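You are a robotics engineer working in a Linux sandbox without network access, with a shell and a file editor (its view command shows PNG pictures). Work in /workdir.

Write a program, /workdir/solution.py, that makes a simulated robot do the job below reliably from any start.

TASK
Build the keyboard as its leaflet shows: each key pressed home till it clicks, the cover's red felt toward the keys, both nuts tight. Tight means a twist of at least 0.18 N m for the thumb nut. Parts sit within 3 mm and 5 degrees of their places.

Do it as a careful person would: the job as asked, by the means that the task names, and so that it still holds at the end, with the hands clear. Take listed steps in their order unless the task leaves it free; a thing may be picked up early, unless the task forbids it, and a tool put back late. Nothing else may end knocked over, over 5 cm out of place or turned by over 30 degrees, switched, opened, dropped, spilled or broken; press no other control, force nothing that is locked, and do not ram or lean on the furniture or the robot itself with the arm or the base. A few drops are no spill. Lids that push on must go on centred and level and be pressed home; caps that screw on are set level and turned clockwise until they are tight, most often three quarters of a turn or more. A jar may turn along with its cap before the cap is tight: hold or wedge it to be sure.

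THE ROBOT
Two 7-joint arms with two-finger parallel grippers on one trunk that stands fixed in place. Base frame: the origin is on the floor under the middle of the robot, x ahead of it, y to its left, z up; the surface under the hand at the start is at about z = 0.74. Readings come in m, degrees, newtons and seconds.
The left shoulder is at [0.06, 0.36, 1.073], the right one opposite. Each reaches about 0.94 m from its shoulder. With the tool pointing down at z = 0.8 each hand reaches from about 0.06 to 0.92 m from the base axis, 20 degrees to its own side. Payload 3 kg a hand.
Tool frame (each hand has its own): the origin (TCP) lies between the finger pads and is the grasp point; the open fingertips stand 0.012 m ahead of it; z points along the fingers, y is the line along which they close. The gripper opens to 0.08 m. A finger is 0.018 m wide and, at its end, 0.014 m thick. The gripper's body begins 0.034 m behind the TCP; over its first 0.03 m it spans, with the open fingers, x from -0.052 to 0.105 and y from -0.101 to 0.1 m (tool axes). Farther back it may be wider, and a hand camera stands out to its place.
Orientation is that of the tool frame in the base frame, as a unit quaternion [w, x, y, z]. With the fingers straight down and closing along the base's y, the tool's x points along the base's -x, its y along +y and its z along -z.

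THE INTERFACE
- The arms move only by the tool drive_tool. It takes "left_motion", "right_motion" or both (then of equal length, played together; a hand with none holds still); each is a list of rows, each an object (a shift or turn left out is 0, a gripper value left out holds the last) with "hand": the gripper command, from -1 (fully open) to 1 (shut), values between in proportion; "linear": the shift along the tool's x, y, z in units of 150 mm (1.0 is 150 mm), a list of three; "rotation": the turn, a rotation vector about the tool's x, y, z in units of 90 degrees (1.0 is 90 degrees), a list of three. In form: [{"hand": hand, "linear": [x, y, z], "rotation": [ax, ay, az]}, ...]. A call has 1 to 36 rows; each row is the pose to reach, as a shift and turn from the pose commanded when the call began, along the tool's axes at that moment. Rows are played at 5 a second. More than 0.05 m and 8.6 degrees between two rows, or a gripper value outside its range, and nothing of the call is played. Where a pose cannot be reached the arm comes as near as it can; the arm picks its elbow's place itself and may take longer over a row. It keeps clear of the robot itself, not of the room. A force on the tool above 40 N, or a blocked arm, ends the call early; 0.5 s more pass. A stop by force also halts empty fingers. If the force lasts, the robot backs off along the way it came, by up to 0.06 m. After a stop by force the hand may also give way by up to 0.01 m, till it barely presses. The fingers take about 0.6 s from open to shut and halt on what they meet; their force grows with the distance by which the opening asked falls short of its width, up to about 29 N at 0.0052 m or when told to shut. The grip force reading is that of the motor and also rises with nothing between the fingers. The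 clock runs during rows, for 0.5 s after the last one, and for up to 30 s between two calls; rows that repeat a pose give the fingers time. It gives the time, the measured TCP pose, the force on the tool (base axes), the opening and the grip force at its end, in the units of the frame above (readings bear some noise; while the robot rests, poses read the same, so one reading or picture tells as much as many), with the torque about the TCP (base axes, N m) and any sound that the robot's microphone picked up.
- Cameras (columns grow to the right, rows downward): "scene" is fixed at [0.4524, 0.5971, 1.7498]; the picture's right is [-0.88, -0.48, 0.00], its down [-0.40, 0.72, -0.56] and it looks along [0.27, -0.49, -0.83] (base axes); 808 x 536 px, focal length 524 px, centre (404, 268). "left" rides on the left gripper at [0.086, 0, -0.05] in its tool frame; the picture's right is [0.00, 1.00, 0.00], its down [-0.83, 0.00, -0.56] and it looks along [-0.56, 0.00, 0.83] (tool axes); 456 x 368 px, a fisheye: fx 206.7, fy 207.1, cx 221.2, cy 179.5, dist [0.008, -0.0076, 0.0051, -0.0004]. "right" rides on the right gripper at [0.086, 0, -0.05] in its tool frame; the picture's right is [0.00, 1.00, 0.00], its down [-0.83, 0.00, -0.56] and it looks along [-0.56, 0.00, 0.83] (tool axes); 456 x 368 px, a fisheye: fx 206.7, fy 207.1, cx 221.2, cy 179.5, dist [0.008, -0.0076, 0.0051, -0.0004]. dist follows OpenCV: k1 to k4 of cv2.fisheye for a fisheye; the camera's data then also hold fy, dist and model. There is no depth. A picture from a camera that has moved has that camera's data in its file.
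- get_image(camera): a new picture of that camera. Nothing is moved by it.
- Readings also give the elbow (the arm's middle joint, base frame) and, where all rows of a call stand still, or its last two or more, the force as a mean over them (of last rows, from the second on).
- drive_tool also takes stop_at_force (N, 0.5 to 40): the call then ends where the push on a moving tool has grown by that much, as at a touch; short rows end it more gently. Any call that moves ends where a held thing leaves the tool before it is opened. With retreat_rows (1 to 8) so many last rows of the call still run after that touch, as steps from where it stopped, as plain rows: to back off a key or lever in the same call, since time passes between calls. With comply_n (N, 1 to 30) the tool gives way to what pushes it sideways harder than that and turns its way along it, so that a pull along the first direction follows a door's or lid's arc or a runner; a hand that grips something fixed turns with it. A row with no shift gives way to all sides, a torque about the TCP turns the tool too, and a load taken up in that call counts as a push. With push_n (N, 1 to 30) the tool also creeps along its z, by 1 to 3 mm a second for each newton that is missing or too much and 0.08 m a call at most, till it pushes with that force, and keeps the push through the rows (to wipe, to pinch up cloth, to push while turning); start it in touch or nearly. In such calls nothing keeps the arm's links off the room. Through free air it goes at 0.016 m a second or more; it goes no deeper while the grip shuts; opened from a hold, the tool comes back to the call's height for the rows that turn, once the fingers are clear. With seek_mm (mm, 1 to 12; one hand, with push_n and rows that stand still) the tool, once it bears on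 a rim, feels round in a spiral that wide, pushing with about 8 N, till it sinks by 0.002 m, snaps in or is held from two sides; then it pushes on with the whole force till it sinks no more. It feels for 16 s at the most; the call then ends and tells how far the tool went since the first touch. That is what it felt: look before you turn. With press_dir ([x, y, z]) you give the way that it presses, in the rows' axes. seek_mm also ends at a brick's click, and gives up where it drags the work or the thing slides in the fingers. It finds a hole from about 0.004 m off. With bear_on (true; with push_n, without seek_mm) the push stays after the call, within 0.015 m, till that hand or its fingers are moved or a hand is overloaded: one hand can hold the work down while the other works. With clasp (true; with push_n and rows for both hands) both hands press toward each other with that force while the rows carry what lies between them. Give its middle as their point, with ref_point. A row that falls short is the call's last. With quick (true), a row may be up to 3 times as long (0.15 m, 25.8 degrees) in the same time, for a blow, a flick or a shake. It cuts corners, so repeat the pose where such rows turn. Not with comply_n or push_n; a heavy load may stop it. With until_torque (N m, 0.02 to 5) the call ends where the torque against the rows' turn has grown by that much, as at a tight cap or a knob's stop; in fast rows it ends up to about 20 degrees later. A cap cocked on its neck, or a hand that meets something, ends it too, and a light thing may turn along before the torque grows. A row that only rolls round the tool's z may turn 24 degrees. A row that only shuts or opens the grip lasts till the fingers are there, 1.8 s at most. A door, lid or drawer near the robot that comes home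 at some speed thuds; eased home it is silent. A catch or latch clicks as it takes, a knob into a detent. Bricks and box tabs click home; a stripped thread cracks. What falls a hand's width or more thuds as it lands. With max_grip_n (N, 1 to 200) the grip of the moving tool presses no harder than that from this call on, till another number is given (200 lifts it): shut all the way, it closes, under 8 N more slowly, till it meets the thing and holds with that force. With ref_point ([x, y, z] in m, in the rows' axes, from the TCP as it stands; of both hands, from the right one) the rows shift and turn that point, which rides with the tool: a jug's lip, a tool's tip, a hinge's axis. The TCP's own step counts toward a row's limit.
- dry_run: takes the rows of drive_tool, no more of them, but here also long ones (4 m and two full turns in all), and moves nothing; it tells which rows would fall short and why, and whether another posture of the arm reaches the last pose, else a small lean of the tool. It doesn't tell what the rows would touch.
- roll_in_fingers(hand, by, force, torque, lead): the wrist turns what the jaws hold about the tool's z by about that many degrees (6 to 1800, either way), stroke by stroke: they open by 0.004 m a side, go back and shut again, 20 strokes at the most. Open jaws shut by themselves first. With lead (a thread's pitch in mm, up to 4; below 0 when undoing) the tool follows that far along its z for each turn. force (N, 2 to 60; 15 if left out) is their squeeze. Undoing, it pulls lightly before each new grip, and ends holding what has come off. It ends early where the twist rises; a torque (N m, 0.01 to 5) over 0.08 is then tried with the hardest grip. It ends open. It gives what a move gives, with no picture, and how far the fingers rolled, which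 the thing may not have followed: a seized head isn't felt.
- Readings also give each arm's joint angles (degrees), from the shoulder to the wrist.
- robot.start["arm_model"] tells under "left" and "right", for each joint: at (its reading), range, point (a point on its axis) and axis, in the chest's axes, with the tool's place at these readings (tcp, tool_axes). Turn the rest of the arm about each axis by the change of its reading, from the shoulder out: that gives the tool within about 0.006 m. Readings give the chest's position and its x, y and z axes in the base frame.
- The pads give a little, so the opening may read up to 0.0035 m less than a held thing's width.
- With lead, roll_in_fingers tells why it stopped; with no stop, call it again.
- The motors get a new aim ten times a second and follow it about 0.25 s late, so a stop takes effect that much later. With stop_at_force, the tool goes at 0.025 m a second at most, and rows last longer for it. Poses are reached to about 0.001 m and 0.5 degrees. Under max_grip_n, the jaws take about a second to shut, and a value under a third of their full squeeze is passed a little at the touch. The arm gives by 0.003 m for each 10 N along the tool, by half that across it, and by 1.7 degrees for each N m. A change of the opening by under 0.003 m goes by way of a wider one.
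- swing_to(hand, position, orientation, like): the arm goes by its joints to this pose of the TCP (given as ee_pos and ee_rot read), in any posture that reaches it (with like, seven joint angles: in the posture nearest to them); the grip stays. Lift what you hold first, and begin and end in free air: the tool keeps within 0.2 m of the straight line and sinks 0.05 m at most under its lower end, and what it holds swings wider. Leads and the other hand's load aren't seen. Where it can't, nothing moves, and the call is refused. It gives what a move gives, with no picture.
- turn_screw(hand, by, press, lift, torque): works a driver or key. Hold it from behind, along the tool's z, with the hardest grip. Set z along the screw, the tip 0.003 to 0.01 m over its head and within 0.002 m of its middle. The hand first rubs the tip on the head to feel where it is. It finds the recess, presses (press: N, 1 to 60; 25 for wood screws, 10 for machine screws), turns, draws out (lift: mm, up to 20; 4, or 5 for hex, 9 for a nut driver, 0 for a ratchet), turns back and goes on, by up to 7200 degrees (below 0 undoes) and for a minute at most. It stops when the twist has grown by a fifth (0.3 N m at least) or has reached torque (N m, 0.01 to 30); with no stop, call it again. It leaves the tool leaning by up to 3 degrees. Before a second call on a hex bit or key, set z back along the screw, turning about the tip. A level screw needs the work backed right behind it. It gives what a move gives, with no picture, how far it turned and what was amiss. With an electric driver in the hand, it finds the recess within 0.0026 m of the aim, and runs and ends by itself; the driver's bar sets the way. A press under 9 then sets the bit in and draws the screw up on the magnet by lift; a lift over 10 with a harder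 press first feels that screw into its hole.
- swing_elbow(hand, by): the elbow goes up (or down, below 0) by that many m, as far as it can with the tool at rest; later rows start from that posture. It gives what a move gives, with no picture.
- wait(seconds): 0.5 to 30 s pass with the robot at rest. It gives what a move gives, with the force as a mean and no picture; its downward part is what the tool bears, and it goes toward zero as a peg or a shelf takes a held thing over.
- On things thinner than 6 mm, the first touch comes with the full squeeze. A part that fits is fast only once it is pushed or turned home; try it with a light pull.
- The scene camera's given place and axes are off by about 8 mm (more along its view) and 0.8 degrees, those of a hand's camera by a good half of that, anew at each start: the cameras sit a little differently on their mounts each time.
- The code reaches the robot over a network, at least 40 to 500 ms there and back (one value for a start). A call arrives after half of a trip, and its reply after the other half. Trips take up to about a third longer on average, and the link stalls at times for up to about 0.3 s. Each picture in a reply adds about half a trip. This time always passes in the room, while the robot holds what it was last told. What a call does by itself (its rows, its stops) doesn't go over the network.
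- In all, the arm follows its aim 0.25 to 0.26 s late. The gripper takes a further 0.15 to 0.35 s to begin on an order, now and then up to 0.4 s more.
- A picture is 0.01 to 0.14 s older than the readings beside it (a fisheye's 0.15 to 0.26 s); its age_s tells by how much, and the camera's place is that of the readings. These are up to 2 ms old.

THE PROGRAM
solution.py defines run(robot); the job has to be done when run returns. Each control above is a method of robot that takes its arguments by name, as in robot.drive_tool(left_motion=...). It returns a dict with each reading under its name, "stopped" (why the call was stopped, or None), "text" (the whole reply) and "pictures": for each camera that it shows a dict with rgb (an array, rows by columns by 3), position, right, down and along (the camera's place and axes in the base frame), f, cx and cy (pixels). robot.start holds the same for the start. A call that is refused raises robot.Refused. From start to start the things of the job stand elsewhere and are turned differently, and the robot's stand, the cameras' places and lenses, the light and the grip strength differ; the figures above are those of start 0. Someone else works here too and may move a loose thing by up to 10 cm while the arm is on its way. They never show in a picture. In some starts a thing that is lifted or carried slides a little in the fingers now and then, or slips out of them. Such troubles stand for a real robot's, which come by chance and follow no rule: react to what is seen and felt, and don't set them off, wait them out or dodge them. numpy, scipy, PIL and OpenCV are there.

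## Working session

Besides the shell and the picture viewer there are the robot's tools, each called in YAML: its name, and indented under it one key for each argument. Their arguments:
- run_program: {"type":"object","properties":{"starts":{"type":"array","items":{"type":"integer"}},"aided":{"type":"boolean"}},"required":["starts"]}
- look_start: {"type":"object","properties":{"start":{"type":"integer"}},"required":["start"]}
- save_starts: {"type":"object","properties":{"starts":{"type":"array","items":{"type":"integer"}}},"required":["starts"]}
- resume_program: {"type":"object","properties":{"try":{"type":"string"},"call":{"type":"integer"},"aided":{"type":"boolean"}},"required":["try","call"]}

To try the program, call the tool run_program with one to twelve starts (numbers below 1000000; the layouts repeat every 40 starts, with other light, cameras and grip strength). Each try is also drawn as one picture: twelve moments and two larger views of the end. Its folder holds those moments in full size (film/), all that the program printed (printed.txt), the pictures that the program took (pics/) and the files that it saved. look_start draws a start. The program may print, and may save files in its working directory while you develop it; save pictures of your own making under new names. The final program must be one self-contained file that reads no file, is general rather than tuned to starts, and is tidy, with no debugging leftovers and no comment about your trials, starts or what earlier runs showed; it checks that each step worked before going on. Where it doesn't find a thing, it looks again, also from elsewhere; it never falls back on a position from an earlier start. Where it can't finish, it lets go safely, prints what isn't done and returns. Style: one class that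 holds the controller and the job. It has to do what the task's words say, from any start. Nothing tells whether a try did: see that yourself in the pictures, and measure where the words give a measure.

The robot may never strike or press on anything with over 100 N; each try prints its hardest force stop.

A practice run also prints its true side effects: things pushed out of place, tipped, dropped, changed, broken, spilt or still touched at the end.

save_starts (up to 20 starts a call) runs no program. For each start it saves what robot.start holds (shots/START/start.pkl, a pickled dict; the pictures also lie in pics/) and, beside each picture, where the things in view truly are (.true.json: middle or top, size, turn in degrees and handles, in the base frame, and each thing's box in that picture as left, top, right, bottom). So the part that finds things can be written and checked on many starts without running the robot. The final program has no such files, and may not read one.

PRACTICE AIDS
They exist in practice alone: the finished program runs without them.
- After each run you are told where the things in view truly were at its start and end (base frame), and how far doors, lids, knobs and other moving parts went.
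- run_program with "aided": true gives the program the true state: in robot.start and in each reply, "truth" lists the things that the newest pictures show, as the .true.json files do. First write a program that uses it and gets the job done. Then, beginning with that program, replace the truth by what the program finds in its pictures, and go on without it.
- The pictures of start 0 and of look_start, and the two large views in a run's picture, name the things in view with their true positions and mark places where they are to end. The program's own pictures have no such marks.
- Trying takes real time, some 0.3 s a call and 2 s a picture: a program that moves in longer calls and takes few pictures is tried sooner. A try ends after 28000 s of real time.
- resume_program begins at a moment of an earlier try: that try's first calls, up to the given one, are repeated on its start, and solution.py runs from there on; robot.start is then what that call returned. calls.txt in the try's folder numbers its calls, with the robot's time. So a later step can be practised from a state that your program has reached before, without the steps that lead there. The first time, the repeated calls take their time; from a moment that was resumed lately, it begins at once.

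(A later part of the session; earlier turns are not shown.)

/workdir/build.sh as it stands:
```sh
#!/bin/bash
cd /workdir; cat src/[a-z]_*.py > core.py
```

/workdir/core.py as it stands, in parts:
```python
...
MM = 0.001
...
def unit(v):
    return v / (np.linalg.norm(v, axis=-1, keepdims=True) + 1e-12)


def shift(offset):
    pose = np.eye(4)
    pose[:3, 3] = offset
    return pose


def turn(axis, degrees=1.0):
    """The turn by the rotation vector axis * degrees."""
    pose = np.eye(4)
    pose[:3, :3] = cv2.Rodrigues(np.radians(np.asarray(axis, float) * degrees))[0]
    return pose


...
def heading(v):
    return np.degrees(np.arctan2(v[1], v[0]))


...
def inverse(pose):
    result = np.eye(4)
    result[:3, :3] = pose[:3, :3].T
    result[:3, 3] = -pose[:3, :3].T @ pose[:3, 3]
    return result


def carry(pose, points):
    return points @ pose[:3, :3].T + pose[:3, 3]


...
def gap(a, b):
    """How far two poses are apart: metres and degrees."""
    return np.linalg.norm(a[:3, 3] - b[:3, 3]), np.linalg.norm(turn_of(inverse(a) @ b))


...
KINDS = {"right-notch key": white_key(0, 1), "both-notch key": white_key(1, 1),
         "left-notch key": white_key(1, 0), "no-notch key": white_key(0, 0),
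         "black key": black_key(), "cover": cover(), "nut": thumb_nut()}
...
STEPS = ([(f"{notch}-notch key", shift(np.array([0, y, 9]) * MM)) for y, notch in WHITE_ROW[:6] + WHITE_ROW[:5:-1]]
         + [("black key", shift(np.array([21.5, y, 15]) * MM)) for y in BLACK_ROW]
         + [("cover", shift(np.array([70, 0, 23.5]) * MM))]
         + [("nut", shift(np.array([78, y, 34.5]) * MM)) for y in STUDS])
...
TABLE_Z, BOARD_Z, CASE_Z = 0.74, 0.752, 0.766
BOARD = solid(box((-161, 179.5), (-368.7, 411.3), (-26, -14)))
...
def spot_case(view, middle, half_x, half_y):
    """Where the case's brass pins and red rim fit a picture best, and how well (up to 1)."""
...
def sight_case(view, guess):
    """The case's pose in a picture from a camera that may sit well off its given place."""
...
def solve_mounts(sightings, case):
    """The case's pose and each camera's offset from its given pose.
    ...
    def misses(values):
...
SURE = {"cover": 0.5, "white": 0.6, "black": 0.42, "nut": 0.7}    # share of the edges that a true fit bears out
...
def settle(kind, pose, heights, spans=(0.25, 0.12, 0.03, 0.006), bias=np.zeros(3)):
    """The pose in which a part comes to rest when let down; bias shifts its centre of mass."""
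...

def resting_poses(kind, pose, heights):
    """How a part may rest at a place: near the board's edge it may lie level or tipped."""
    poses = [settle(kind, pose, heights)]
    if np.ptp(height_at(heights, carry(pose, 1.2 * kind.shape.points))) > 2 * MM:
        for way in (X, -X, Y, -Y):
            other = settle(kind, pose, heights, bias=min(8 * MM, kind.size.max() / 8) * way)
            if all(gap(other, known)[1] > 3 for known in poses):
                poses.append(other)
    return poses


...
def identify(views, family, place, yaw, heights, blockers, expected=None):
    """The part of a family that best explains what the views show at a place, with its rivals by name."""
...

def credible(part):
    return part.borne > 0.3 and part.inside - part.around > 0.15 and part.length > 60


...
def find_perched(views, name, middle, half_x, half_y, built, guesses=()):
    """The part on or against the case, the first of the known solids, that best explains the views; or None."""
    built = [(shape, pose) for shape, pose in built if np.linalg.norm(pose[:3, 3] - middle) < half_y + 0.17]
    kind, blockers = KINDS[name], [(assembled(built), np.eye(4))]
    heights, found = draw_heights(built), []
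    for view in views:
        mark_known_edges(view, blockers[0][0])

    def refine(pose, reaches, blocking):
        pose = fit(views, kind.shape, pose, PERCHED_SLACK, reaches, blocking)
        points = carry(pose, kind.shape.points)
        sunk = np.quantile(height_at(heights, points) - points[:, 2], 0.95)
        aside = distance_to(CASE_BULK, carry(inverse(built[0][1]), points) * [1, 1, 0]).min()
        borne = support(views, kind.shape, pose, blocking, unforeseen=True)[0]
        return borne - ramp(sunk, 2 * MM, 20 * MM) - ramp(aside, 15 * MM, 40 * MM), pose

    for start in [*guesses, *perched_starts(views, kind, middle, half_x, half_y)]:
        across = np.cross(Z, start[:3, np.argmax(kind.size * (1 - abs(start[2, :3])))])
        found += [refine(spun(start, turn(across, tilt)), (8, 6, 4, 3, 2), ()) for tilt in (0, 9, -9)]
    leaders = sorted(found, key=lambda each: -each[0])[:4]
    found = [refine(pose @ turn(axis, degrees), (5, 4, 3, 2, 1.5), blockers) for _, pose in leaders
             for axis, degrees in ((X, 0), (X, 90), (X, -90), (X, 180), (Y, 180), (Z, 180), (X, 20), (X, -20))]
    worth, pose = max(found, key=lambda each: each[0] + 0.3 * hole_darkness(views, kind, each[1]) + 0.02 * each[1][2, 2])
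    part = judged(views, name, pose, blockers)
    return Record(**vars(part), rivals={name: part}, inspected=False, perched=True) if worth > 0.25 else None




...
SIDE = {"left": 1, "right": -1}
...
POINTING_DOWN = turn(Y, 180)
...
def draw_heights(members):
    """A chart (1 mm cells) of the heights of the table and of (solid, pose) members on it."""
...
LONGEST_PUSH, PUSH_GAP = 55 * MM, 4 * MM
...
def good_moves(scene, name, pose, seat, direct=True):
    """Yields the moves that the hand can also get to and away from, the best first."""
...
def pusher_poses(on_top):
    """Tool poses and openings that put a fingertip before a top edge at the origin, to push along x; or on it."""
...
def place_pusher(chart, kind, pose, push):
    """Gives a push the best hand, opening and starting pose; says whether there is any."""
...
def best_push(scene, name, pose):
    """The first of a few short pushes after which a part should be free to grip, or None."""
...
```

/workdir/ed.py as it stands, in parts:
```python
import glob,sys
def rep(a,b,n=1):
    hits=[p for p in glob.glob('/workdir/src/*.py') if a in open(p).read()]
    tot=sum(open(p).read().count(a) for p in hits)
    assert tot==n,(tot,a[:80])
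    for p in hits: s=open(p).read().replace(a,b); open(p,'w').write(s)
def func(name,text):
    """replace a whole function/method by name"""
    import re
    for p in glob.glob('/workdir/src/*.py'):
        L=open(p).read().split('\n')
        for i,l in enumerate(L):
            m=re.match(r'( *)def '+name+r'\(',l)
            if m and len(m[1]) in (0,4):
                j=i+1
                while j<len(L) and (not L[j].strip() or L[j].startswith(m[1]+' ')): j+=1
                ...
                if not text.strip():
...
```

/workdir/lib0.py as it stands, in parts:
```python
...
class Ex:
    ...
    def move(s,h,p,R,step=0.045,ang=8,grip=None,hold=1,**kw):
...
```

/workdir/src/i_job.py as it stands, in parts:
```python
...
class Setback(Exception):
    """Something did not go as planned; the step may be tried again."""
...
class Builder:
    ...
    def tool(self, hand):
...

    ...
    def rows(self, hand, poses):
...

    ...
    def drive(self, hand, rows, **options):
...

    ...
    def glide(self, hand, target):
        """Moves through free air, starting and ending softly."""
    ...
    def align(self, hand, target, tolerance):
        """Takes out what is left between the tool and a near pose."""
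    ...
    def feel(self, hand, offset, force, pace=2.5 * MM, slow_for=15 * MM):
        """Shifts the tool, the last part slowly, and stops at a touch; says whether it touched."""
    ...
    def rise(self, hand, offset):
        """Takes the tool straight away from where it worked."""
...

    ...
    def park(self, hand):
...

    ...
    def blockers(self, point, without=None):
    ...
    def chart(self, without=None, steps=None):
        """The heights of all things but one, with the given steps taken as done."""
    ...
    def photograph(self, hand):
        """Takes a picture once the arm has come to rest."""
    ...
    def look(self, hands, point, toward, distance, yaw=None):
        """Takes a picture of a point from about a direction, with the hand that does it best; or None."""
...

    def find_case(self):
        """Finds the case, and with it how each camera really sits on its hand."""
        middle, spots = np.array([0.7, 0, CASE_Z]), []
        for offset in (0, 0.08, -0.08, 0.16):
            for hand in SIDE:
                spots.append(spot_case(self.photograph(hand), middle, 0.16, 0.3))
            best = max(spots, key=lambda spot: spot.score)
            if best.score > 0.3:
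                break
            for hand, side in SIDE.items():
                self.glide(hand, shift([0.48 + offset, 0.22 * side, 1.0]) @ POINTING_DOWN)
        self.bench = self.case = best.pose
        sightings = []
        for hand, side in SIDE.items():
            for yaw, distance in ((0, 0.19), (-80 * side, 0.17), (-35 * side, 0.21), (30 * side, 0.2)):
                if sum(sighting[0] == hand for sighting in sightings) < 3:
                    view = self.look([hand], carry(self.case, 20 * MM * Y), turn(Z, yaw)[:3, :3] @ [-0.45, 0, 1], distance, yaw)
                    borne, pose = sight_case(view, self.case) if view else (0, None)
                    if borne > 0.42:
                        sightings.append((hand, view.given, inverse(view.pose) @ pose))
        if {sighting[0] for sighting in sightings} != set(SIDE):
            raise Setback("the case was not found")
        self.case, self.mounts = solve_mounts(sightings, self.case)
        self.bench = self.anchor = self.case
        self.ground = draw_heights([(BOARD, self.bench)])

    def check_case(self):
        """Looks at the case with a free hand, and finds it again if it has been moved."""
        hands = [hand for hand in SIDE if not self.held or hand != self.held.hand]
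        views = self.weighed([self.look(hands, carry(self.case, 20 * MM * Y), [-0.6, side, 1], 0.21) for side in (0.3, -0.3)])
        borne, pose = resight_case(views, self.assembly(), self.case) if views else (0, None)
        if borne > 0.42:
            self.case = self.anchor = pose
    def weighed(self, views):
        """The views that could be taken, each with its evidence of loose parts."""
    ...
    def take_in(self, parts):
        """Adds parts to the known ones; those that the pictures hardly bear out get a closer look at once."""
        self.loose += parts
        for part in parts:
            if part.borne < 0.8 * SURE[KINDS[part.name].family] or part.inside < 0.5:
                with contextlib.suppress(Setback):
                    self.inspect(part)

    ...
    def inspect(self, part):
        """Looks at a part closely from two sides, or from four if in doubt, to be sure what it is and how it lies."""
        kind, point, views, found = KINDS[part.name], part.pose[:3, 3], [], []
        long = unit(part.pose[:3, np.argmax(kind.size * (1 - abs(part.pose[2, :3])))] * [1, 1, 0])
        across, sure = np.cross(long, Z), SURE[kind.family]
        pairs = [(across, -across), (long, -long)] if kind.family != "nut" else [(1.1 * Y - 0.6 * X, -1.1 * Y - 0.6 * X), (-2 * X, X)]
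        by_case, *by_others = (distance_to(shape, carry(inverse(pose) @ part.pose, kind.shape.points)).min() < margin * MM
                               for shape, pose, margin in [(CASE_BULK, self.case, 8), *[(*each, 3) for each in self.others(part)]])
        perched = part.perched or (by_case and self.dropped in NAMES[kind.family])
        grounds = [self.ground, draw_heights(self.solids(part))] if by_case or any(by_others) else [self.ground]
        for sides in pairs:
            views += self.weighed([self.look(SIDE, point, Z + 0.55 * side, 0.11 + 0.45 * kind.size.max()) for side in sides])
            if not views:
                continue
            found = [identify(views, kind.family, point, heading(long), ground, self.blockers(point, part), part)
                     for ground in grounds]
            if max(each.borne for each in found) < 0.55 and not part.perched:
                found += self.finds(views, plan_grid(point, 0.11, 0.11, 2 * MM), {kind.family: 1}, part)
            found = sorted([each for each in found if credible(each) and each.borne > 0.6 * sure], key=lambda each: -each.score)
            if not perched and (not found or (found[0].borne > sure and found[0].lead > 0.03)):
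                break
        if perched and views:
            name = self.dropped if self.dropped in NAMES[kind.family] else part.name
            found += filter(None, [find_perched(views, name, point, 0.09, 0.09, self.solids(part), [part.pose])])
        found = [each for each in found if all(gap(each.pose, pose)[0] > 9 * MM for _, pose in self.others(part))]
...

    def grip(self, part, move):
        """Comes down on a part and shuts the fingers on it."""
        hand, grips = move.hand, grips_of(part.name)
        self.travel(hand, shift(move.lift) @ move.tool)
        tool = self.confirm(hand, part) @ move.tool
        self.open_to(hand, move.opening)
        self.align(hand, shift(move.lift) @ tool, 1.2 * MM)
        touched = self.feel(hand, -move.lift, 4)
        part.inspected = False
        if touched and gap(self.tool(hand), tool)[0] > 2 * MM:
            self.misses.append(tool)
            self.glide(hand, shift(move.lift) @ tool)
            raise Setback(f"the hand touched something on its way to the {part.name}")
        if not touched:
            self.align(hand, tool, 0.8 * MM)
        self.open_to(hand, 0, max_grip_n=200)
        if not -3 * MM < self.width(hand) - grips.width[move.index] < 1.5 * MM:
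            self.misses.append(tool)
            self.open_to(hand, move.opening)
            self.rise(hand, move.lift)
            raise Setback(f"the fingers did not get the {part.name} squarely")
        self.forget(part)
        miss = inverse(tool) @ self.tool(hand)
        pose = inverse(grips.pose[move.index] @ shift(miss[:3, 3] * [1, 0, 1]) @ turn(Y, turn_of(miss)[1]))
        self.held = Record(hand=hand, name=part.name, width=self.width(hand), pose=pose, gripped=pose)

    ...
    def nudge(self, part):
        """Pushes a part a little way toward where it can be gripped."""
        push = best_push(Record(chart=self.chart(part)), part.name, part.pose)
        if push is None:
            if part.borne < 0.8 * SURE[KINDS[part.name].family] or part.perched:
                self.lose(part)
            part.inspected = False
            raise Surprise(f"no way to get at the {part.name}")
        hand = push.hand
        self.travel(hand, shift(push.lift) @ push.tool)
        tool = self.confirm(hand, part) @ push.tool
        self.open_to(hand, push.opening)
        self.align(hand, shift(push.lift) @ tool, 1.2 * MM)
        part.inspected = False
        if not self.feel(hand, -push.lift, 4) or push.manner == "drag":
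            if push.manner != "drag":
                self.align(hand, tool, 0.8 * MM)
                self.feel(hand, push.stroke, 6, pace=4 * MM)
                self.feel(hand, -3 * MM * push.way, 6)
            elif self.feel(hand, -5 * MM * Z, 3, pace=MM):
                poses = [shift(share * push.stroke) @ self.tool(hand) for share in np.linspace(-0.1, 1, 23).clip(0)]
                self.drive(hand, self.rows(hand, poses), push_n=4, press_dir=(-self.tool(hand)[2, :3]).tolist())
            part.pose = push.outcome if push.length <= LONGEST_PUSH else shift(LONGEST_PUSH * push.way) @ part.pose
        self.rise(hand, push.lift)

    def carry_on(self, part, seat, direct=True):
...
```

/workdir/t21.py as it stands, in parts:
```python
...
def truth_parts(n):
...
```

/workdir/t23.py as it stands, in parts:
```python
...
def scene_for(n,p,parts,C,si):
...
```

```bash
cd /workdir; cat src/h_plan.py
```

```text
# ---------------------------------------------------------------- grips and what to do with them

PITCHES = [0] + [sign * pitch for pitch in (8, 16, 24, 31, 38, 43, 48, 58) for sign in (1, -1)]
DEPTHS = {"white": (4.2, 5.5, 10, 14), "black": (5, 10, 14.5, 16.5, 28), "cover": (8,), "nut": (6.5, 9.5)}
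LEAST_ROOM, RELEASE, HOME = 1.2 * MM, 7 * MM, 1.4 * MM
LONGEST_PUSH, PUSH_GAP = 55 * MM, 4 * MM
MANNERS = {"push": 1, "tip": 2, "drag": 3.5}    # the ways to move a part without gripping it, and their costs
TWISTS = (25, -25, 45, -45, 60, -60)

# How a part may be set down on its way, and how far from that it may lean and still fall into it.
RESTS = {"white": [(np.eye(4), 0), (turn(Y, -90), 0)],
         "black": [(np.eye(4), 0), (np.eye(4), 14), (turn(X, 90), 0)],
         "cover": [(np.eye(4), 0)],
         "nut": [(np.eye(4), 0), (np.eye(4), 16), (turn(Y, 90), 0), (turn(Y, 90), 8)]}


@functools.cache
def grips_of(name):
    """All grips of a kind of part: the tool's pose in the part's axes, and how good each is."""
    kind, found = KINDS[name], []
    pad = box(np.linspace(-9, 9, 13), [0], np.linspace(-7, 12.4, 14))
    for axis, sides, place, size in kind.holds:
        width = size @ axis
        for side, flip, pitch, depth in itertools.product(sides, (1, -1), PITCHES, DEPTHS[kind.family]):
            pose = np.eye(4)
            pose[:3, :3] = np.array([np.cross(flip * axis, -side), flip * axis, -side]).T
            pose = pose @ turn(Y, pitch)
            offsets = carry(pose, pad)
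            level = offsets @ side - (offsets @ side).min()
            touching = level <= depth * MM
            pose[:3, 3] = (place - offsets[touching].mean(axis=0)
                           + side * (abs(size @ side) / 2 - depth * MM + level[touching].mean()))
            lever = np.linalg.norm((place - kind.middle) * (1 - axis) * (1 - abs(side)))
            cost = (lever / (0.2 * kind.size.max()) + abs(pitch) / 40 + 12 / touching.sum() + (depth < 5)
                    + 2 * (width > 0.07))
            # A black key lies square in the fingers only where they reach below its tapered top.
            shallow = depth - 18 * abs(np.sin(np.radians(pitch)))
            square = {"white": lever < 26 * MM, "black": depth + shallow > 25.5}.get(kind.family, True)
            final = square and side[2] > 0.9 and abs(pitch) < 35 and width < 0.07
            # To turn a part, both edges of a finger must meet it, and so low that it does not topple.
            deep = shallow > max(1.5, (abs(size @ side) - 0.8 * kind.size @ axis) / MM)
            found.append((pose, width, cost, place, final, deep))
    pose, width, cost, place, final, deep = map(np.array, zip(*found))
    keep = np.concatenate([room_from(kind.shape, np.eye(4), pose[i:i + 100], width[i:i + 100] + 2 * MM) > 0
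                           for i in range(0, len(pose), 100)])
    return Record(pose=pose[keep], width=width[keep], cost=cost[keep], place=place[keep], final=final[keep],
                  deep=deep[keep])


def alike_poses(name, pose):
    """The poses in which a part would look and fit the same."""
    if name == "nut":
        level = pose @ turn(Z, heading(pose[2, :2]))
        return [level @ turn(Z, spin) for spin in range(0, 180, 15)]
    return [pose]


def way_out(chart, hand, tool, opening, shape, pose, load=None):
    """The shift that takes the hand well clear of a part and of all else, also with a load; or None."""
    shares = np.array([0.05, 0.1, 0.2, 0.35, 0.5, 0.75, 1])
    for length, wanted, slant in itertools.product((55 * MM, 44 * MM), (14 * MM, 5 * MM), (0, 0.2, 0.45, 0.8)):
        offset = unit(Z - slant * chart.case[:3, 0]) * length
        tools = np.array([shift(offset * share) @ tool for share in shares])
        if ((room(chart, tools, opening) > np.maximum(LEAST_ROOM, wanted * shares ** 2)).all()
                and arm_strain(hand, tools).max() < np.inf and room_from(shape, pose, tools, opening).min() > 0
                and (load is None or lifts_freely(chart, place_points(np.array([tool, *tools]), load)))):
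            return offset
    return None


def lifts_freely(chart, points):
    """Whether a load's points, place by place on their way up, run into nothing."""
    above = (points[..., 2] - height_at(chart.heights, points)).min(axis=1)
    return above.min() > min(above[0], 0) - 3 * MM and stand_distance(chart.case, points[1:]).min() > 2 * MM


def pick_options(scene, name, pose, twists=(0,)):
    """The ways to grip a part where it lies, cheapest first.

    With a twist, the fingers come down askew and turn the part into line as they shut.
    """
    kind, grips, options = KINDS[name], grips_of(name), []
    for alike, twist in itertools.product(alike_poses(name, pose), twists):
        tools = alike @ grips.pose
        steep = tools[:, 2, 2] < (-0.95 if abs(twist) > 50 else -0.45)
        index = np.flatnonzero((abs(tools[:, 2, 1]) < 0.62) & steep & (grips.deep | (not twist)))
        tools, pivots = tools[index], carry(alike, grips.place[index])
        slope = np.arcsin(tools[:, 2, 1])
        excess = np.clip(slope, -0.17, 0.17) - slope
        change = np.tile(np.eye(4), (len(index), 1, 1))
        change[:, :3, :3] = turn(Z, twist)[:3, :3] @ Rotation.from_rotvec(
            unit(np.cross(tools[:, :3, 1], Z)) * excess[:, None]).as_matrix()
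        change[:, :3, 3] = pivots - np.einsum("nij,nj->ni", change[:, :3, :3], pivots)
        tools = change @ tools
        strains = {hand: arm_strain(hand, tools) for hand in SIDE}
        waiting = np.minimum(*strains.values()) < np.inf
        for spare, penalty in ((80 * MM, 3),) if twist else ((16 * MM, 0), (10 * MM, 0.3), (5.5 * MM, 1)):
            chosen = np.flatnonzero(waiting)
            openings = np.minimum(grips.width[index[chosen]] + spare, OPEN)
            free = room(scene.chart, tools[chosen], openings) > LEAST_ROOM
            if twist:
                free[free] = room_from(kind.shape, alike, tools[chosen[free]], OPEN) > 2 * MM
            waiting[chosen[free]] = False
            for i, opening in zip(chosen[free], openings[free]):
                if twist and not sweeps_freely(scene.chart, kind, alike, pivots[i], twist):
                    continue
                cost = grips.cost[index[i]] + penalty + abs(twist) / 30 + 4 * abs(excess[i]) + 1 + tools[i, 2, 2]
                options += [Record(hand=hand, index=index[i], tool=tools[i], opening=opening, part=alike,
                                   twist=twist, square=not twist and abs(excess[i]) < 0.04, cost=cost + strain[i])
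                            for hand, strain in strains.items()
                            if strain[i] < np.inf]
    return sorted(options, key=lambda option: option.cost)


def sweeps_freely(chart, kind, pose, pivot, twist):
    swings = np.array([shift(pivot) @ turn(Z, twist * share) @ shift(-pivot) @ pose for share in (0.25, 0.5, 0.75, 1)])
    points = place_points(swings, kind.shape.points)
    return (points[..., 2] - height_at(chart.heights, points)).min() > -4 * MM


def release_height(chart, tools, widths):
    """How far above its seat a part must be let go for the fingers to stay off its neighbours."""
    return np.maximum(0.6 * MM - np.minimum(*(room(chart, tools, widths + s) for s in (0, RELEASE + MM))), 0)


def seat_options(scene, name, seat, grips, widths):
    """For each hand, the cost of seating a part with each grip, and the turn of a round part."""
    spins = range(0, 360, 15) if name == "nut" else [0]
    highest = {"nut": 0, "cover": 12, "black key": 15}.get(name, 6.5) * MM
    costs = {hand: [] for hand in SIDE}
    for spin in spins:
        tools = seat @ turn(Z, spin) @ grips
        lift = release_height(scene.chart, tools, widths)
        for hand in SIDE:
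            strain = np.maximum(arm_strain(hand, tools), arm_strain(hand, shift(35 * MM * Z) @ tools))
            if name == "nut":
                strain = strain + np.minimum(sum(arm_strain(hand, seat @ turn(Z, spin + s) @ grips) for s in (30, -30)), 5)
            costs[hand].append(np.where(lift <= highest, strain + lift / (8 * MM), np.inf))
    return {hand: (np.min(cost, axis=0), np.array(spins)[np.argmin(cost, axis=0)]) for hand, cost in costs.items()}


def free_spots(scene, near, radius):
    """Level, empty places to set a part down, the handiest first."""
    chart = scene.chart
    spots = carry(chart.case, plan_grid(np.array([-0.14, 0.02, 0]), 0.18, 0.45, 20 * MM).reshape(-1, 3))
    around = np.vstack([drum(0, 0, radius / MM * share, [0], sides=40) for share in np.linspace(0.1, 1, 8)])
    heights = height_at(chart.wide, spots[:, None] + around)
    spots[:, 2] = height_at(chart.heights, spots)
    level = (heights.max(axis=1) < spots[:, 2] + MM) & (heights.min(axis=1) > spots[:, 2] - MM) & (spots[:, 2] < BOARD_Z + MM)
    spots = spots[level]
    costs = (np.linalg.norm(spots - near, axis=1) / 0.3
             + np.min([abs(np.linalg.norm((spots - s)[:, :2], axis=1) - 0.57) for s in SHOULDERS.values()], axis=0) / 0.08)
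    for place in chart.unsure:
        costs += 3 * (np.linalg.norm(spots - place, axis=1) < radius + 0.06)
    chosen = []
    for spot in spots[np.argsort(costs)]:
        if len(chosen) < 6 and all(np.linalg.norm(spot - other) > 0.08 for other in chosen):
            chosen.append(spot)
    return chosen


def set_down_options(scene, name, hand, rest, slack, grips, widths, near):
    """Poses in which a part can come to rest on a face, and for each grip the tool's pose and cost."""
    kind = KINDS[name]
    corners = carry(rest, kind.shape.corners)
    lying, radius = shift(-corners[:, 2].min() * Z) @ rest, np.linalg.norm(corners[:, :2], axis=1).max()
    holds = []
    for grip in grips:
        tool = rest @ grip
        eased = turn(tool[:3, 1], -slack * np.sign(tool[2, 0])) @ rest
        holds.append(shift(-carry(eased, kind.shape.corners)[:, 2].min() * Z) @ eased @ grip)
    places = np.array([shift(spot) @ turn(Z, yaw) for spot in free_spots(scene, near, max(radius + 6 * MM, 0.04))
                       for yaw in range(0, 360, 30)]).reshape(-1, 4, 4)
    tools = (places[:, None] @ np.array(holds)).reshape(-1, 4, 4)
    costs = arm_strain(hand, tools) + 1 + tools[:, 2, 2] + np.linalg.norm(tools[:, :3, 3] - near, axis=1) / 0.3
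    chosen = np.flatnonzero(costs < np.inf)
    openings = np.minimum(np.tile(widths, len(places))[chosen] + 10 * MM, OPEN)
    costs[chosen[room(scene.chart, tools[chosen], openings) < LEAST_ROOM]] = np.inf
    return places @ lying, tools.reshape(-1, len(grips), 4, 4), costs.reshape(-1, len(grips))


def moves_toward(scene, name, pose, seat, rests, twists=(0,), direct=True):
    """Yields moves that bring a part nearer to its seat, the best first.

    A move is a pick with a goal: the seat itself, or a place from where the part can go on,
    resting in one of the ways that come earlier in rests.
    """
    grips, options = grips_of(name), pick_options(scene, name, pose, twists)
    final = [option for option in options if direct and option.square and grips.final[option.index]]
    if final:
        index = sorted({option.index for option in final})
        seating = seat_options(scene, name, seat, grips.pose[index], grips.width[index])
        costs = [option.cost + seating[option.hand][0][index.index(option.index)] for option in final]
        for i in np.argsort(costs)[:8]:
            if costs[i] < np.inf:
                option = final[i]
                spin = seating[option.hand][1][index.index(option.index)]
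                yield Record(**{**vars(option), "cost": costs[i]}, goal=None, carries=1,
                             release=seat @ turn(Z, spin) @ grips.pose[option.index])
    for count, (rest, slack) in enumerate(rests):
        held, candidates, found = rest @ grips.pose, [], []
        fitting = (held[:, 2, 2] < -0.45) & (abs(held[:, 2, 1]) < 0.2) & (abs(held[:, 2, 0]) * 45 >= slack)
        for hand in SIDE:
            usable = {option.index: option for option in options[::-1] if option.hand == hand and fitting[option.index]}
            usable = sorted(usable.values(), key=lambda option: option.cost + 2 * held[option.index, 2, 2])[:30]
            if usable:
                index = [option.index for option in usable]
                goals, tools, costs = set_down_options(scene, name, hand, rest, slack, grips.pose[index],
                                                       grips.width[index], pose[:3, 3])
                costs = costs + [option.cost for option in usable]
                candidates += [Record(**{**vars(usable[row.argmin()]), "cost": row.min()}, goal=goal, release=tool[row.argmin()])
                               for goal, tool, row in zip(goals, tools, costs) if row.min() < np.inf]
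        earlier = [other for other in rests[:count] if not np.allclose(other[0], rest)]
        for move in sorted(candidates, key=lambda candidate: candidate.cost)[:12]:
            onward = next(moves_toward(scene, name, move.goal, seat, earlier), None)
            if onward:
                move.cost, move.carries = move.cost + onward.cost, onward.carries + 1
                found.append(move)
            if len(found) == (3 if scene.thorough else 1):
                break
        yield from sorted(found, key=lambda move: move.cost)


def good_moves(scene, name, pose, seat, direct=True):
    """Yields the moves that the hand can also get to and away from, the best first."""
    for twists in ((0,), TWISTS):
        for move in moves_toward(scene, name, pose, seat, RESTS[KINDS[name].family], twists, direct):
            load = carry(inverse(grips_of(name).pose[move.index]), KINDS[name].shape.points)
            move.lift = way_out(scene.chart, move.hand, move.tool, move.opening, KINDS[name].shape, move.part, load)
            if move.lift is not None:
                yield move


# ---------------------------------------------------------------- pushing a part to where it can be gripped

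def pushes_of(chart, kind, pose):
    """Yields pushes against a part's ends and sides, and drags on its top, each with the pose that should come of it."""
    points, middle = carry(pose, kind.shape.points), carry(pose, kind.middle)
    long = unit(pose[:3, 0] * [1, 1, 0]) if kind.family != "nut" else chart.case[:3, 0]
    half, foot = np.ptp(points @ long) / 2, points[:, 2].min()
    across, ends = np.cross(Z, long), (0,) if kind.family == "nut" else (0, half - 12 * MM, 12 * MM - half)
    choices = [(manner, sign * long, 0, (30, 55, 90, 140, 200)) for manner in ("push", "drag") for sign in (1, -1)]
    choices += [("push", sign * across, end, (18, 30, 45)) for sign in (1, -1) for end in ends]
    tall = np.ptp(points[:, 2]) > 1.6 * np.ptp(points @ across)
    choices += [("tip" if tall else "drag", sign * across, 0, (25, 45)) for sign in (1, -1)]
    for manner, way, end, lengths in choices:
        aside = np.cross(Z, way)
        faces = points[abs((points - middle - end * long) @ aside) < 14 * MM]
        faces = faces[faces @ way < (faces @ way).min() + 2 * MM]
        contact, start = (faces.min(axis=0) + faces.max(axis=0)) / 2 * [1, 1, 0] + faces[:, 2].max() * Z, pose
        if manner == "drag":
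            contact = middle * [1, 1, 0] + top_of(assembled([(kind.shape, pose)]), middle[None])[0] * Z
        elif manner == "tip":
            edge = (middle + way * np.ptp(points @ way) / 2) * [1, 1, 0] + foot * Z
            start = shift(edge - 25 * MM * way) @ turn(aside, 90) @ shift(-edge) @ pose
        elif tall and abs(way @ long) < 0.5:
            contact[2] = foot + 11.5 * MM
        for length in np.array(lengths) * MM:
            if end:
                pivot = middle - 0.42 * half ** 2 / end * long
                degrees = np.degrees(np.arctan(length / ((pivot - contact) @ aside)))
                steps = [shift(pivot) @ turn(Z, degrees * s) @ shift(-pivot) @ pose for s in np.linspace(0, 1, 8)]
            else:
                steps = [shift(way * length * s) @ (start if length * s > 24 * MM else pose) for s in np.linspace(0, 1, 8)]
            swept = place_points(np.array(steps), kind.shape.points)
            clearance = (swept[..., 2] - height_at(chart.heights, swept)).min(axis=1)
            if clearance.min() < min(clearance[0], 0) - 3 * MM:
                break
            yield Record(manner=manner, way=way, contact=contact, length=length, outcome=steps[-1])


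@functools.cache
def pusher_poses(on_top):
    """Tool poses and openings that put a fingertip before a top edge at the origin, to push along x; or on it."""
    found = []
    for yaw, skew, pitch, side in itertools.product(range(0, 360, 90), (0, 13, -13), PITCHES[:-2], (0, 1, -1)):
        tool, opening = turn(Z, yaw + skew) @ POINTING_DOWN @ turn(Y, pitch), abs(side) * OPEN
        tips = carry(tool, np.vstack([(FINGER_POINTS + opening / 2 * Y) * [1, s, 1] for s in (1, -1) if s * side >= 0]))
        cost = abs(pitch) / 40 + abs(skew) / 10 + abs(side)
        if on_top:
            found.append((shift(2 * MM * Z - tips[tips[:, 2] < tips[:, 2].min() + 0.1 * MM].mean(axis=0)) @ tool, opening, cost))
        for dip, offset in () if on_top else itertools.product((9, 5), (0, 6, -6)):
            low = tips[tips[:, 2] < tips[:, 2].min() + (dip + 1) * MM]
            tip = [low[:, 0].max(), low[low[:, 0] > low[:, 0].max() - 4 * MM, 1].mean(), low[:, 2].min()]
            found.append((shift(np.array([-PUSH_GAP / MM, offset, -dip]) * MM - tip) @ tool, opening,
                          cost + (dip < 6) + abs(offset) / 8))
    return [np.array(column) for column in zip(*found)]


def place_pusher(chart, kind, pose, push):
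    """Gives a push the best hand, opening and starting pose; says whether there is any."""
    tools, openings, costs = pusher_poses(push.manner == "drag")
    tools = shift(push.contact) @ turn(Z, heading(push.way)) @ tools
    push.stroke = push.way * (min(push.length, LONGEST_PUSH) + PUSH_GAP)
    strains = {hand: np.maximum(arm_strain(hand, tools), arm_strain(hand, shift(push.stroke) @ tools)) for hand in SIDE}
    costs = costs + np.minimum(*strains.values())
    palm_free = stand_distance(chart.case, place_points(tools, np.vstack(HAND_BODY))).min(axis=1) > 0
    for order in np.array_split(np.argsort(np.where(palm_free, costs, np.inf))[:np.sum(palm_free & (costs < np.inf))], 8):
        for share in (0, 1, 0.75, 0.5, 0.25):
            order = order[room(chart, shift(push.stroke * share) @ tools[order], openings[order]) > LEAST_ROOM]
        order = order[room_from(kind.shape, pose, shift(PUSH_GAP * push.way) @ tools[order], openings[order]) > -2 * MM]
        for i in order[:12]:
            push.hand, push.tool, push.opening = min(SIDE, key=lambda hand: strains[hand][i]), tools[i], openings[i]
            push.lift = way_out(chart, push.hand, push.tool, push.opening, kind.shape, pose)
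            if push.lift is not None:
                return True
    return False


def best_push(scene, name, pose):
    """The first of a few short pushes after which a part should be free to grip, or None."""
    kind, chart, waiting, tried = KINDS[name], scene.chart, [], []

    def offer(start, earlier):
        for push in pushes_of(chart, kind, start):
            push.start, push.series = start, earlier + [push]
            push.rank = (sum(MANNERS[each.manner] + each.length / 0.12 for each in push.series)
                         + 6 * ramp(carry(inverse(chart.case), push.outcome[:3, 3])[0], 0.05, 0.19))
            waiting.append(push)
        waiting.sort(key=lambda push: -push.rank)

    offer(pose, [])
    while waiting and len(tried) < 45:
        push = waiting.pop()
        known = any(np.less(gap(push.outcome, other), (10 * MM, 6)).all() for other in tried)
        if not known and place_pusher(chart, kind, push.start, push):
            tried.append(push.outcome)
            outcome = settle(kind, push.outcome, chart.heights)
            if len(pick_options(scene, name, outcome, (0, 45, -45))) >= 4:
                return push.series[0]
            if len(push.series) < 3:
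                offer(outcome, push.series)
    return None
```

```bash
cd /workdir; export OMP_NUM_THREADS=1 OPENBLAS_NUM_THREADS=1; cat > e4.py <<'E'
from ed import *
rep('''    return part.borne > 0.3 and part.inside - part.around > 0.15 and part.length > 60''','''    standing_out = part.inside - part.around
    return standing_out > 0.15 and part.borne + 0.15 * standing_out > 0.36 and part.length > 60''')
rep('''those that the pictures hardly bear out get a closer look at once."""''','''those that the pictures leave in doubt get a closer look at once."""''')
rep('''            if part.borne < 0.8 * SURE[KINDS[part.name].family] or part.inside < 0.5:''','''            if part.borne < 1.1 * SURE[KINDS[part.name].family] or part.inside < 0.5:''')
rep('''def credible(part):''','''def viewing_sides(kind, pose):
    """Three pairs of sides from which to look at a part that lies in about a pose; the last may be empty."""
    if kind.family == "nut":
        return (1.1 * Y - 0.6 * X, -1.1 * Y - 0.6 * X), (-2 * X, X), ()
    long = long_axis(kind, pose)
    holes_aside = kind.family == "white" and abs(pose[2, 2]) < 0.5
    return np.outer((1, -1), np.cross(long, Z)), (long, -long), np.outer((2.2, -2.2), pose[:3, 2]) if holes_aside else ()


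def credible(part):''')
rep('''def resting_poses(kind, pose, heights):''','''def long_axis(kind, pose):
    """The level direction in which a part is longest."""
    return unit(pose[:3, np.argmax(kind.size * (1 - abs(pose[2, :3])))] * [1, 1, 0])


def resting_poses(kind, pose, heights):''')
rep('''        across = np.cross(Z, start[:3, np.argmax(kind.size * (1 - abs(start[2, :3])))])''','''        across = np.cross(Z, long_axis(kind, start))''')
rep('''        """Looks at a part closely from two sides, or from four if in doubt, to be sure what it is and how it lies."""
        kind, point, views, found = KINDS[part.name], part.pose[:3, 3], [], []
        long = unit(part.pose[:3, np.argmax(kind.size * (1 - abs(part.pose[2, :3])))] * [1, 1, 0])
        across, sure = np.cross(long, Z), SURE[kind.family]
        pairs = [(across, -across), (long, -long)] if kind.family != "nut" else [(1.1 * Y - 0.6 * X, -1.1 * Y - 0.6 * X), (-2 * X, X)]
''','''        """Looks at a part closely from two sides, or from more if in doubt, to be sure what it is and how it lies."""
        kind, point, views, found = KINDS[part.name], part.pose[:3, 3], [], []
        yaw, sure = heading(long_axis(kind, part.pose)), SURE[kind.family]
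''')
rep('''        for sides in pairs:
            views += self.weighed([self.look(SIDE, point, Z + 0.55 * side, 0.11 + 0.45 * kind.size.max()) for side in sides])
            if not views:
                continue
            found = [identify(views, kind.family, point, heading(long), ground, self.blockers(point, part), part)
                     for ground in grounds]
''','''        for stage in range(3):
            sides = viewing_sides(kind, found[0].pose if found and stage == 2 else part.pose)[stage]
            more = self.weighed([self.look(SIDE, point, Z + 0.55 * side, 0.11 + 0.45 * kind.size.max()) for side in sides])
            if not more:
                continue
            views += more
            found = [identify(views, kind.family, point, yaw, ground, self.blockers(point, part), part) for ground in grounds]
''')
rep('''def place_pusher(chart, kind, pose, push):
    """Gives a push the best hand, opening and starting pose; says whether there is any."""
    tools, openings, costs = pusher_poses(push.manner == "drag")
''','''def place_pusher(scene, kind, pose, push):
    """Gives a push the best hand, opening and starting pose; says whether there is any."""
    chart, (tools, openings, costs) = scene.chart, pusher_poses(push.manner == "drag")
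''')
rep('''    costs = costs + np.minimum(*strains.values())
''','''    costs = costs + np.minimum(*strains.values())
    for miss in scene.misses:
        costs[np.linalg.norm(tools[:, :3, 3] - miss[:3, 3], axis=1) < 8 * MM] = np.inf
''')
rep('''place_pusher(chart, kind, push.start, push)''','''place_pusher(scene, kind, push.start, push)''')
rep('''best_push(Record(chart=self.chart(part)), part.name, part.pose)''','''best_push(Record(chart=self.chart(part), misses=self.misses[-4:]), part.name, part.pose)''')
rep('''        if not self.feel(hand, -push.lift, 4) or push.manner == "drag":
            if push.manner != "drag":
                self.align(hand, tool, 0.8 * MM)
                self.feel(hand, push.stroke, 6, pace=4 * MM)
                self.feel(hand, -3 * MM * push.way, 6)
            elif self.feel(hand, -5 * MM * Z, 3, pace=MM):
                poses = [shift(share * push.stroke) @ self.tool(hand) for share in np.linspace(-0.1, 1, 23).clip(0)]
                self.drive(hand, self.rows(hand, poses), push_n=4, press_dir=(-self.tool(hand)[2, :3]).tolist())
            part.pose = push.outcome if push.length <= LONGEST_PUSH else shift(LONGEST_PUSH * push.way) @ part.pose
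        self.rise(hand, push.lift)
''','''        if self.feel(hand, -push.lift, 4) and gap(self.tool(hand), tool)[0] > 3 * MM:
            self.shy_away(hand, tool, push.lift, part)
        if push.manner != "drag":
            self.align(hand, tool, 0.8 * MM)
            self.feel(hand, push.stroke, 6, pace=4 * MM)
            self.feel(hand, -3 * MM * push.way, 6)
        elif self.feel(hand, -5 * MM * Z, 3, pace=MM):
            poses = [shift(share * push.stroke) @ self.tool(hand) for share in np.linspace(-0.1, 1, 23).clip(0)]
            self.drive(hand, self.rows(hand, poses), push_n=4, press_dir=(-self.tool(hand)[2, :3]).tolist())
        part.pose = push.outcome if push.length <= LONGEST_PUSH else shift(LONGEST_PUSH * push.way) @ part.pose
        self.rise(hand, push.lift)
''')
rep('''            self.misses.append(tool)
            self.glide(hand, shift(move.lift) @ tool)
            raise Setback(f"the hand touched something on its way to the {part.name}")
''','''            self.shy_away(hand, tool, move.lift, part)
''')
rep('''    def grip(self, part, move):''','''    def shy_away(self, hand, tool, lift, part):
        """Gives up a way to a part on which the hand has touched something, and looks at what lies beside it."""
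        self.misses.append(tool)
        self.glide(hand, shift(lift) @ tool)
        for other in self.loose:
            if other is not part and gap(other.pose, tool)[0] < 0.06 + KINDS[other.name].size.max() / 2:
                with contextlib.suppress(Setback):
                    self.inspect(other)
        raise Setback(f"the hand touched something on its way to the {part.name}")

    def grip(self, part, move):''')
func('find_case','''
    def find_case(self):
        """Looks for the case from where the hands are, and then from other places."""
        spots = []
        for x in (0.48, 0.56, 0.4, 0.62, 0.5):
            spots += [spot_case(self.photograph(hand), np.array([0.7, 0, CASE_Z]), 0.16, 0.3) for hand in SIDE]
            spots.sort(key=lambda spot: spot.score)
            if (spots[-1].score > 0.3 or len(spots) > 4) and self.measure_case(spots.pop().pose):
                return
            for hand, side in SIDE.items():
                self.glide(hand, shift([x, 0.22 * side, 1.0]) @ POINTING_DOWN)
        raise Setback("the case was not found")

    def measure_case(self, guess):
        """Measures the case, and with it how each camera really sits on its hand; says whether it was there."""
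        self.bench, self.case, sightings = guess, guess, []
        for hand, side in SIDE.items():
            for yaw, distance in ((0, 0.19), (-80 * side, 0.17), (-35 * side, 0.21), (30 * side, 0.2)):
                if sum(sighting[0] == hand for sighting in sightings) < 3:
                    view = self.look([hand], carry(guess, 20 * MM * Y), turn(Z, yaw)[:3, :3] @ [-0.45, 0, 1], distance, yaw)
                    borne, pose = sight_case(view, guess) if view else (0, None)
                    if borne > 0.42:
                        sightings.append((hand, view.given, inverse(view.pose) @ pose))
        if {sighting[0] for sighting in sightings} != set(SIDE):
            for hand in SIDE:
                self.park(hand)
            return False
        self.case, self.mounts = solve_mounts(sightings, guess)
        self.bench = self.anchor = self.case
        self.ground = draw_heights([(BOARD, self.bench)])
        return True
''')
E
python e4.py; ./build.sh; python -c "import core"; sed -n '/def look_for_missing/,/def take_in/p' src/i_job.py; cat t24.py | head -40;  ./lg 019_start8 | grep -E "SETBACK|no way" | cut -c1-150; echo; ./lg 019_start35 | grep -E "SETBACK|no way" | cut -c1-150
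```

```text
    def look_for_missing(self, rounds):
        """Looks where things went missing, then on the case, and then everywhere."""
        places, self.lost_at = self.lost_at, []
        for place, toward in itertools.product(places, ([-0.3, 0, 1], [-0.3, 0.5, 1], [-0.3, -0.5, 1])):
            if any(self.missing().values()):
                point = place * [1, 1, 0] + BOARD_Z * Z
                views = self.weighed([self.look(SIDE, point, toward, 0.23)])
                self.take_in(self.finds(views, plan_grid(point, 0.22, 0.22, 2 * MM), self.missing()))
        if self.dropped and self.missing()[KINDS[self.dropped].family]:
            self.search_case()
        for _ in range(rounds):
            if any(self.missing().values()):
                self.survey()

    def take_in(self, parts):
from t23 import *
def study(n):
    C,parts=truth_parts(n); out=[]
    for p in parts:
        fam=KINDS[p.name].family; si={'white':2,'black':11,'cover':13,'nut':14}[fam]; t=time.time()
        sc=scene_for(n,p,parts,C,si); m=next(good_moves(sc,p.name,p.pose,C@STEPS[si][1]),None); tag=''
        loc=inverse(C)@p.pose; desc=f'{fam} xy {np.round(loc[:2,3]*1000)} yaw {heading(loc[:3,0]):.0f} tilt {p.t["tilt"]}'
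        if m is None:
            sc=scene_for(n,p,parts,C,0); tag='E'; pose=p.pose
            for k in range(6):
                m=next(good_moves(sc,p.name,pose,C@STEPS[si][1]),None)
                if m: break
                q=best_push(sc,p.name,pose)
                if q is None: break
                tag+=f' {q.manner}({heading(q.way):.0f},{q.length*1000:.0f},lean {np.degrees(np.arcsin(q.tool[2,0])):.0f},op {q.opening*1000:.0f})'
                pose=q.outcome if q.length<=LONGEST_PUSH+1e-6 else shift(q.way*LONGEST_PUSH)@pose
                pose=settle(KINDS[p.name],pose,sc.chart.heights)
        if m is None: out.append(f'NONE {desc} {tag} {time.time()-t:.0f}s |')
        elif len(tag)>1: out.append(f'[{desc} {tag} {m.carries} tw {m.twist} {time.time()-t:.0f}s]')
        elif m.carries>1 or tag or m.twist: out.append(f'{fam[0]}{m.carries}{tag}{"t" if m.twist else ""}')
    print(n,' '.join(out),flush=True)
for n in map(int,sys.argv[1:]): study(n)
 161.3 #97 SETBACK in inspect: the cover is no longer where it was
 174.2 #105 SETBACK in inspect: the black key is no longer where it was
 276.9 #170 SETBACK in inspect: the black key is no longer where it was
 331.6 #193 SETBACK in inspect: the black key is no longer where it was
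 440.4 #245 SETBACK in nudge: no way to get at the black key
 440.4 #245 recover no way to get at the black key
 494.9 #266 SETBACK in inspect: the black key is no longer where it was
 664.0 #364 SETBACK in lower_in: the both-notch key sits too deep in the fingers
 1591.4 #909 SETBACK in inspect: the black key is no longer where it was
 1608.1 #921 SETBACK in inspect: the black key is no longer where it was

 475.2 #290 SETBACK in pick: the fingers did not get the right-notch key squarely
 1537.8 #918 SETBACK in pick: the fingers did not get the black key squarely
 1686.4 #985 SETBACK in pick: the fingers did not get the black key squarely
```

```bash
cd /workdir; export OMP_NUM_THREADS=1 OPENBLAS_NUM_THREADS=1; ./lg 019_start8 345 366 | cut -c1-190; cat t23.py; grep -n "def scene_for" -A8 t*.py | head -12; python t24.py 13 2>&1 | tail -3
```

```text
 632.2 #346 inspect = None <both-notch key [784.6 343.6 760.9 0 0 -173.7] sc 1.04 b 0.79 in 0.83 ar 0.00 ld 0.05 riv no0.66 ri0.80 le0.79 | d [-0.4 -0.4 -0.1] yaw 0 tilt 
 632.2 #347 choose_move = <move left [788.6 344 776.8] yaw 6 lean 0 op 26 tw 0 n 1 cost 1.6 -> [706.8 87.1 791.1] yaw -180 lean 0> 
 632.2 #347 pick <both-notch key [784.6 343.6 760.9 0 0 -173.7] sc 1.04 b 0.79 in 0.83 ar 0.00 ld 0.05 riv no0.66 ri0.80 le0.79 | d [-0.4 -0.4 -0.1] yaw 0 tilt 0/0> <move
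 639.7 #350 confirm = [-0.1 1.4 -0.3 0 0 -0.1] 
 652.2 #358 fit_held 0.78 [-0.8 -0.5 1.4 0 -1.2 -0.2] | d [0.9 0.5 1.3] yaw -0 tilt 1/0
 652.2 #358 lower_in [0 58.8 9 0 0 0]
 664.0 #364 fit_held 0.85 [0.2 -0.2 1.6 -0.1 -1.7 0] | d [0.5 -0.4 1] yaw 1 tilt 1/1
 664.0 #364 sight_seat = None [-1.2 0.4 0 0.1 -0.1 0.3] 
 664.0 #364 SETBACK in lower_in: the both-notch key sits too deep in the fingers
 664.0 #364 recover the both-notch key sits too deep in the fingers
from t21 import *
import collections
def scene_for(n,p,parts,C,si):
    H=draw_heights([(FURNITURE,C),(CASE_BULK,C)]+[(KINDS[q.name].shape,q.pose) for q in parts if q is not p]+[(KINDS[k].shape,C@s) for k,s in STEPS[:si]])
    return Record(chart=make_chart(H,C),thorough=False)
t23.py:3:def scene_for(n,p,parts,C,si):
t23.py-4-    H=draw_heights([(FURNITURE,C),(CASE_BULK,C)]+[(KINDS[q.name].shape,q.pose) for q in parts if q is not p]+[(KINDS[k].shape,C@s) for k,s in STEPS[:si]])
t23.py-5-    return Record(chart=make_chart(H,C),thorough=False)
    for miss in scene.misses:
                ^^^^^^^^^^^^
AttributeError: 'types.SimpleNamespace' object has no attribute 'misses'
```

look_start:
  start: 13

```text
time_s: 0.0
left_ee_pos: [0.528, 0.1065, 1.0212]
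left_ee_rot: [0.0, 0.0, 1.0, 0.0]
left_wrist_force: [0.1, -0.1, -0.3]
left_moment: [0.03, -0.01, 0.0]
left_width: 0.0798
left_finger_force: 0.1
left_joint angles: [21.7, 0.6, 6.8, 125.5, -0.1, 53.9, 28.5]
left_elbow: [0.1364, 0.3184, 1.3867]
right_ee_pos: [0.6013, -0.3467, 1.0063]
right_ee_rot: [0.0, 0.0, 1.0, 0.0]
right_wrist_force: [-0.9, -0.1, 0.0]
right_moment: [0.0, 0.0, -0.01]
right_width: 0.08
right_finger_force: 0.0
right_joint angles: [1.5, 3.1, -0.2, 124.8, 0.0, 52.1, 1.3]
right_elbow: [0.1608, -0.3567, 1.3849]
chest position: [-0.0003, -0.0001, 1.0729]
chest axes: [[1.0, 0.0004, 0.0], [-0.0004, 1.0, 0.0], [0.0, 0.0, 1.0]]
pictures: runs/020_start13/pics/000_scene.png, runs/020_start13/pics/000_right.png, runs/020_start13/pics/000_left.png
```

```bash
cd /workdir; export OMP_NUM_THREADS=1 OPENBLAS_NUM_THREADS=1; sed -i 's/thorough=False)/thorough=False,misses=[])/' t23.py; python t24.py 13 2>&1 | tail -3; cat t21.py | head -40
```

```text
13 w2t w2 b2Et NONE black xy [ 176. -376.] yaw -73 tilt 17 E 8s | b2 b2 [nut xy [-100. -381.] yaw -49 tilt 90 E push(-90,18,lean -0,op 0) 2 tw 0 2s]
from dv import *
def truth_parts(n):
    c,T=LAY[n]; C=shift([*(c-[.0142,.0213]),CASE_Z]); G=ground_of(C); HB={m:draw_heights([(solid(box((-161-m,179.5+m),(-368.7-m,411.3+m),(-26,-14)),spacing=1),C)]) for m in (0,-3,3)}; out=[]; rng=np.random.default_rng(n)
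    for t in T:
        name={'white piano key':'left-notch key','black piano key':'black key','hinge cover':'cover','thumb nut':'nut'}.get(t['name'])
        if not name: continue
        k=KINDS[name]; P=tpose(t)
        if t['tilt']>150: P=P@turn(X,180)
        elif t['tilt']>50: P=P@turn(X,90)
        if name!='nut' and t['tilt']>50 and 0: pass
        best=None
        for m in (0,-3,3):
            B=HB[m]
            Q=settle(k,P,B); e=abs(Q[2,3]-t['centre'][2])*1000+abs(angle(Q[:3,2],Z)-t['tilt'])*.3
            if best is None or e<best[0]-.3: best=(e,Q)
        out.append(Record(name=name,pose=best[1],err=best[0],t=t))
    return C,out
```

View /workdir/runs/020_start13/pics/000_right.png

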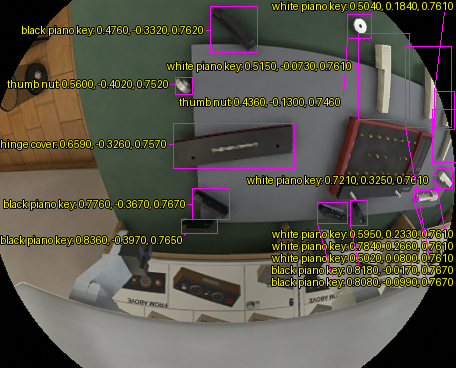

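```bash
cd /workdir; export OMP_NUM_THREADS=1 OPENBLAS_NUM_THREADS=1; cat > t34.py <<'E'
from t23 import *
C,parts=truth_parts(13)
p=min(parts,key=lambda q:np.linalg.norm(q.pose[:2,3]-[.836,-.397]))
for keep in (('cover','nut'),('nut',)):
    P=[q for q in parts if q.name in keep]; sc=scene_for(13,p,P,C,12); pose=p.pose; tag=''
    for k in range(6):
        m=next(good_moves(sc,p.name,pose,C@STEPS[12][1]),None)
        if m: break
        q=best_push(sc,p.name,pose)
        if q is None: break
        tag+=f' {q.manner}({heading(q.way):.0f},{q.length*1000:.0f},lean {np.degrees(np.arcsin(q.tool[2,0])):.0f},op {q.opening*1000:.0f})'
        pose=q.outcome if q.length<=LONGEST_PUSH+1e-6 else shift(q.way*LONGEST_PUSH)@pose
        pose=settle(KINDS[p.name],pose,sc.chart.heights)
    print(keep,tag,m and (m.carries,m.twist))
print(pv(inverse(C)@p.pose))
E
python t34.py
```

```text
('cover', 'nut')  push(-73,30,lean -31,op 0) tip(-163,45,lean 48,op 80) (3, 45)
('nut',)  (2, 0)
[ 176.3  -376.14   -1.3    10.89   12.21  -72.28]
```

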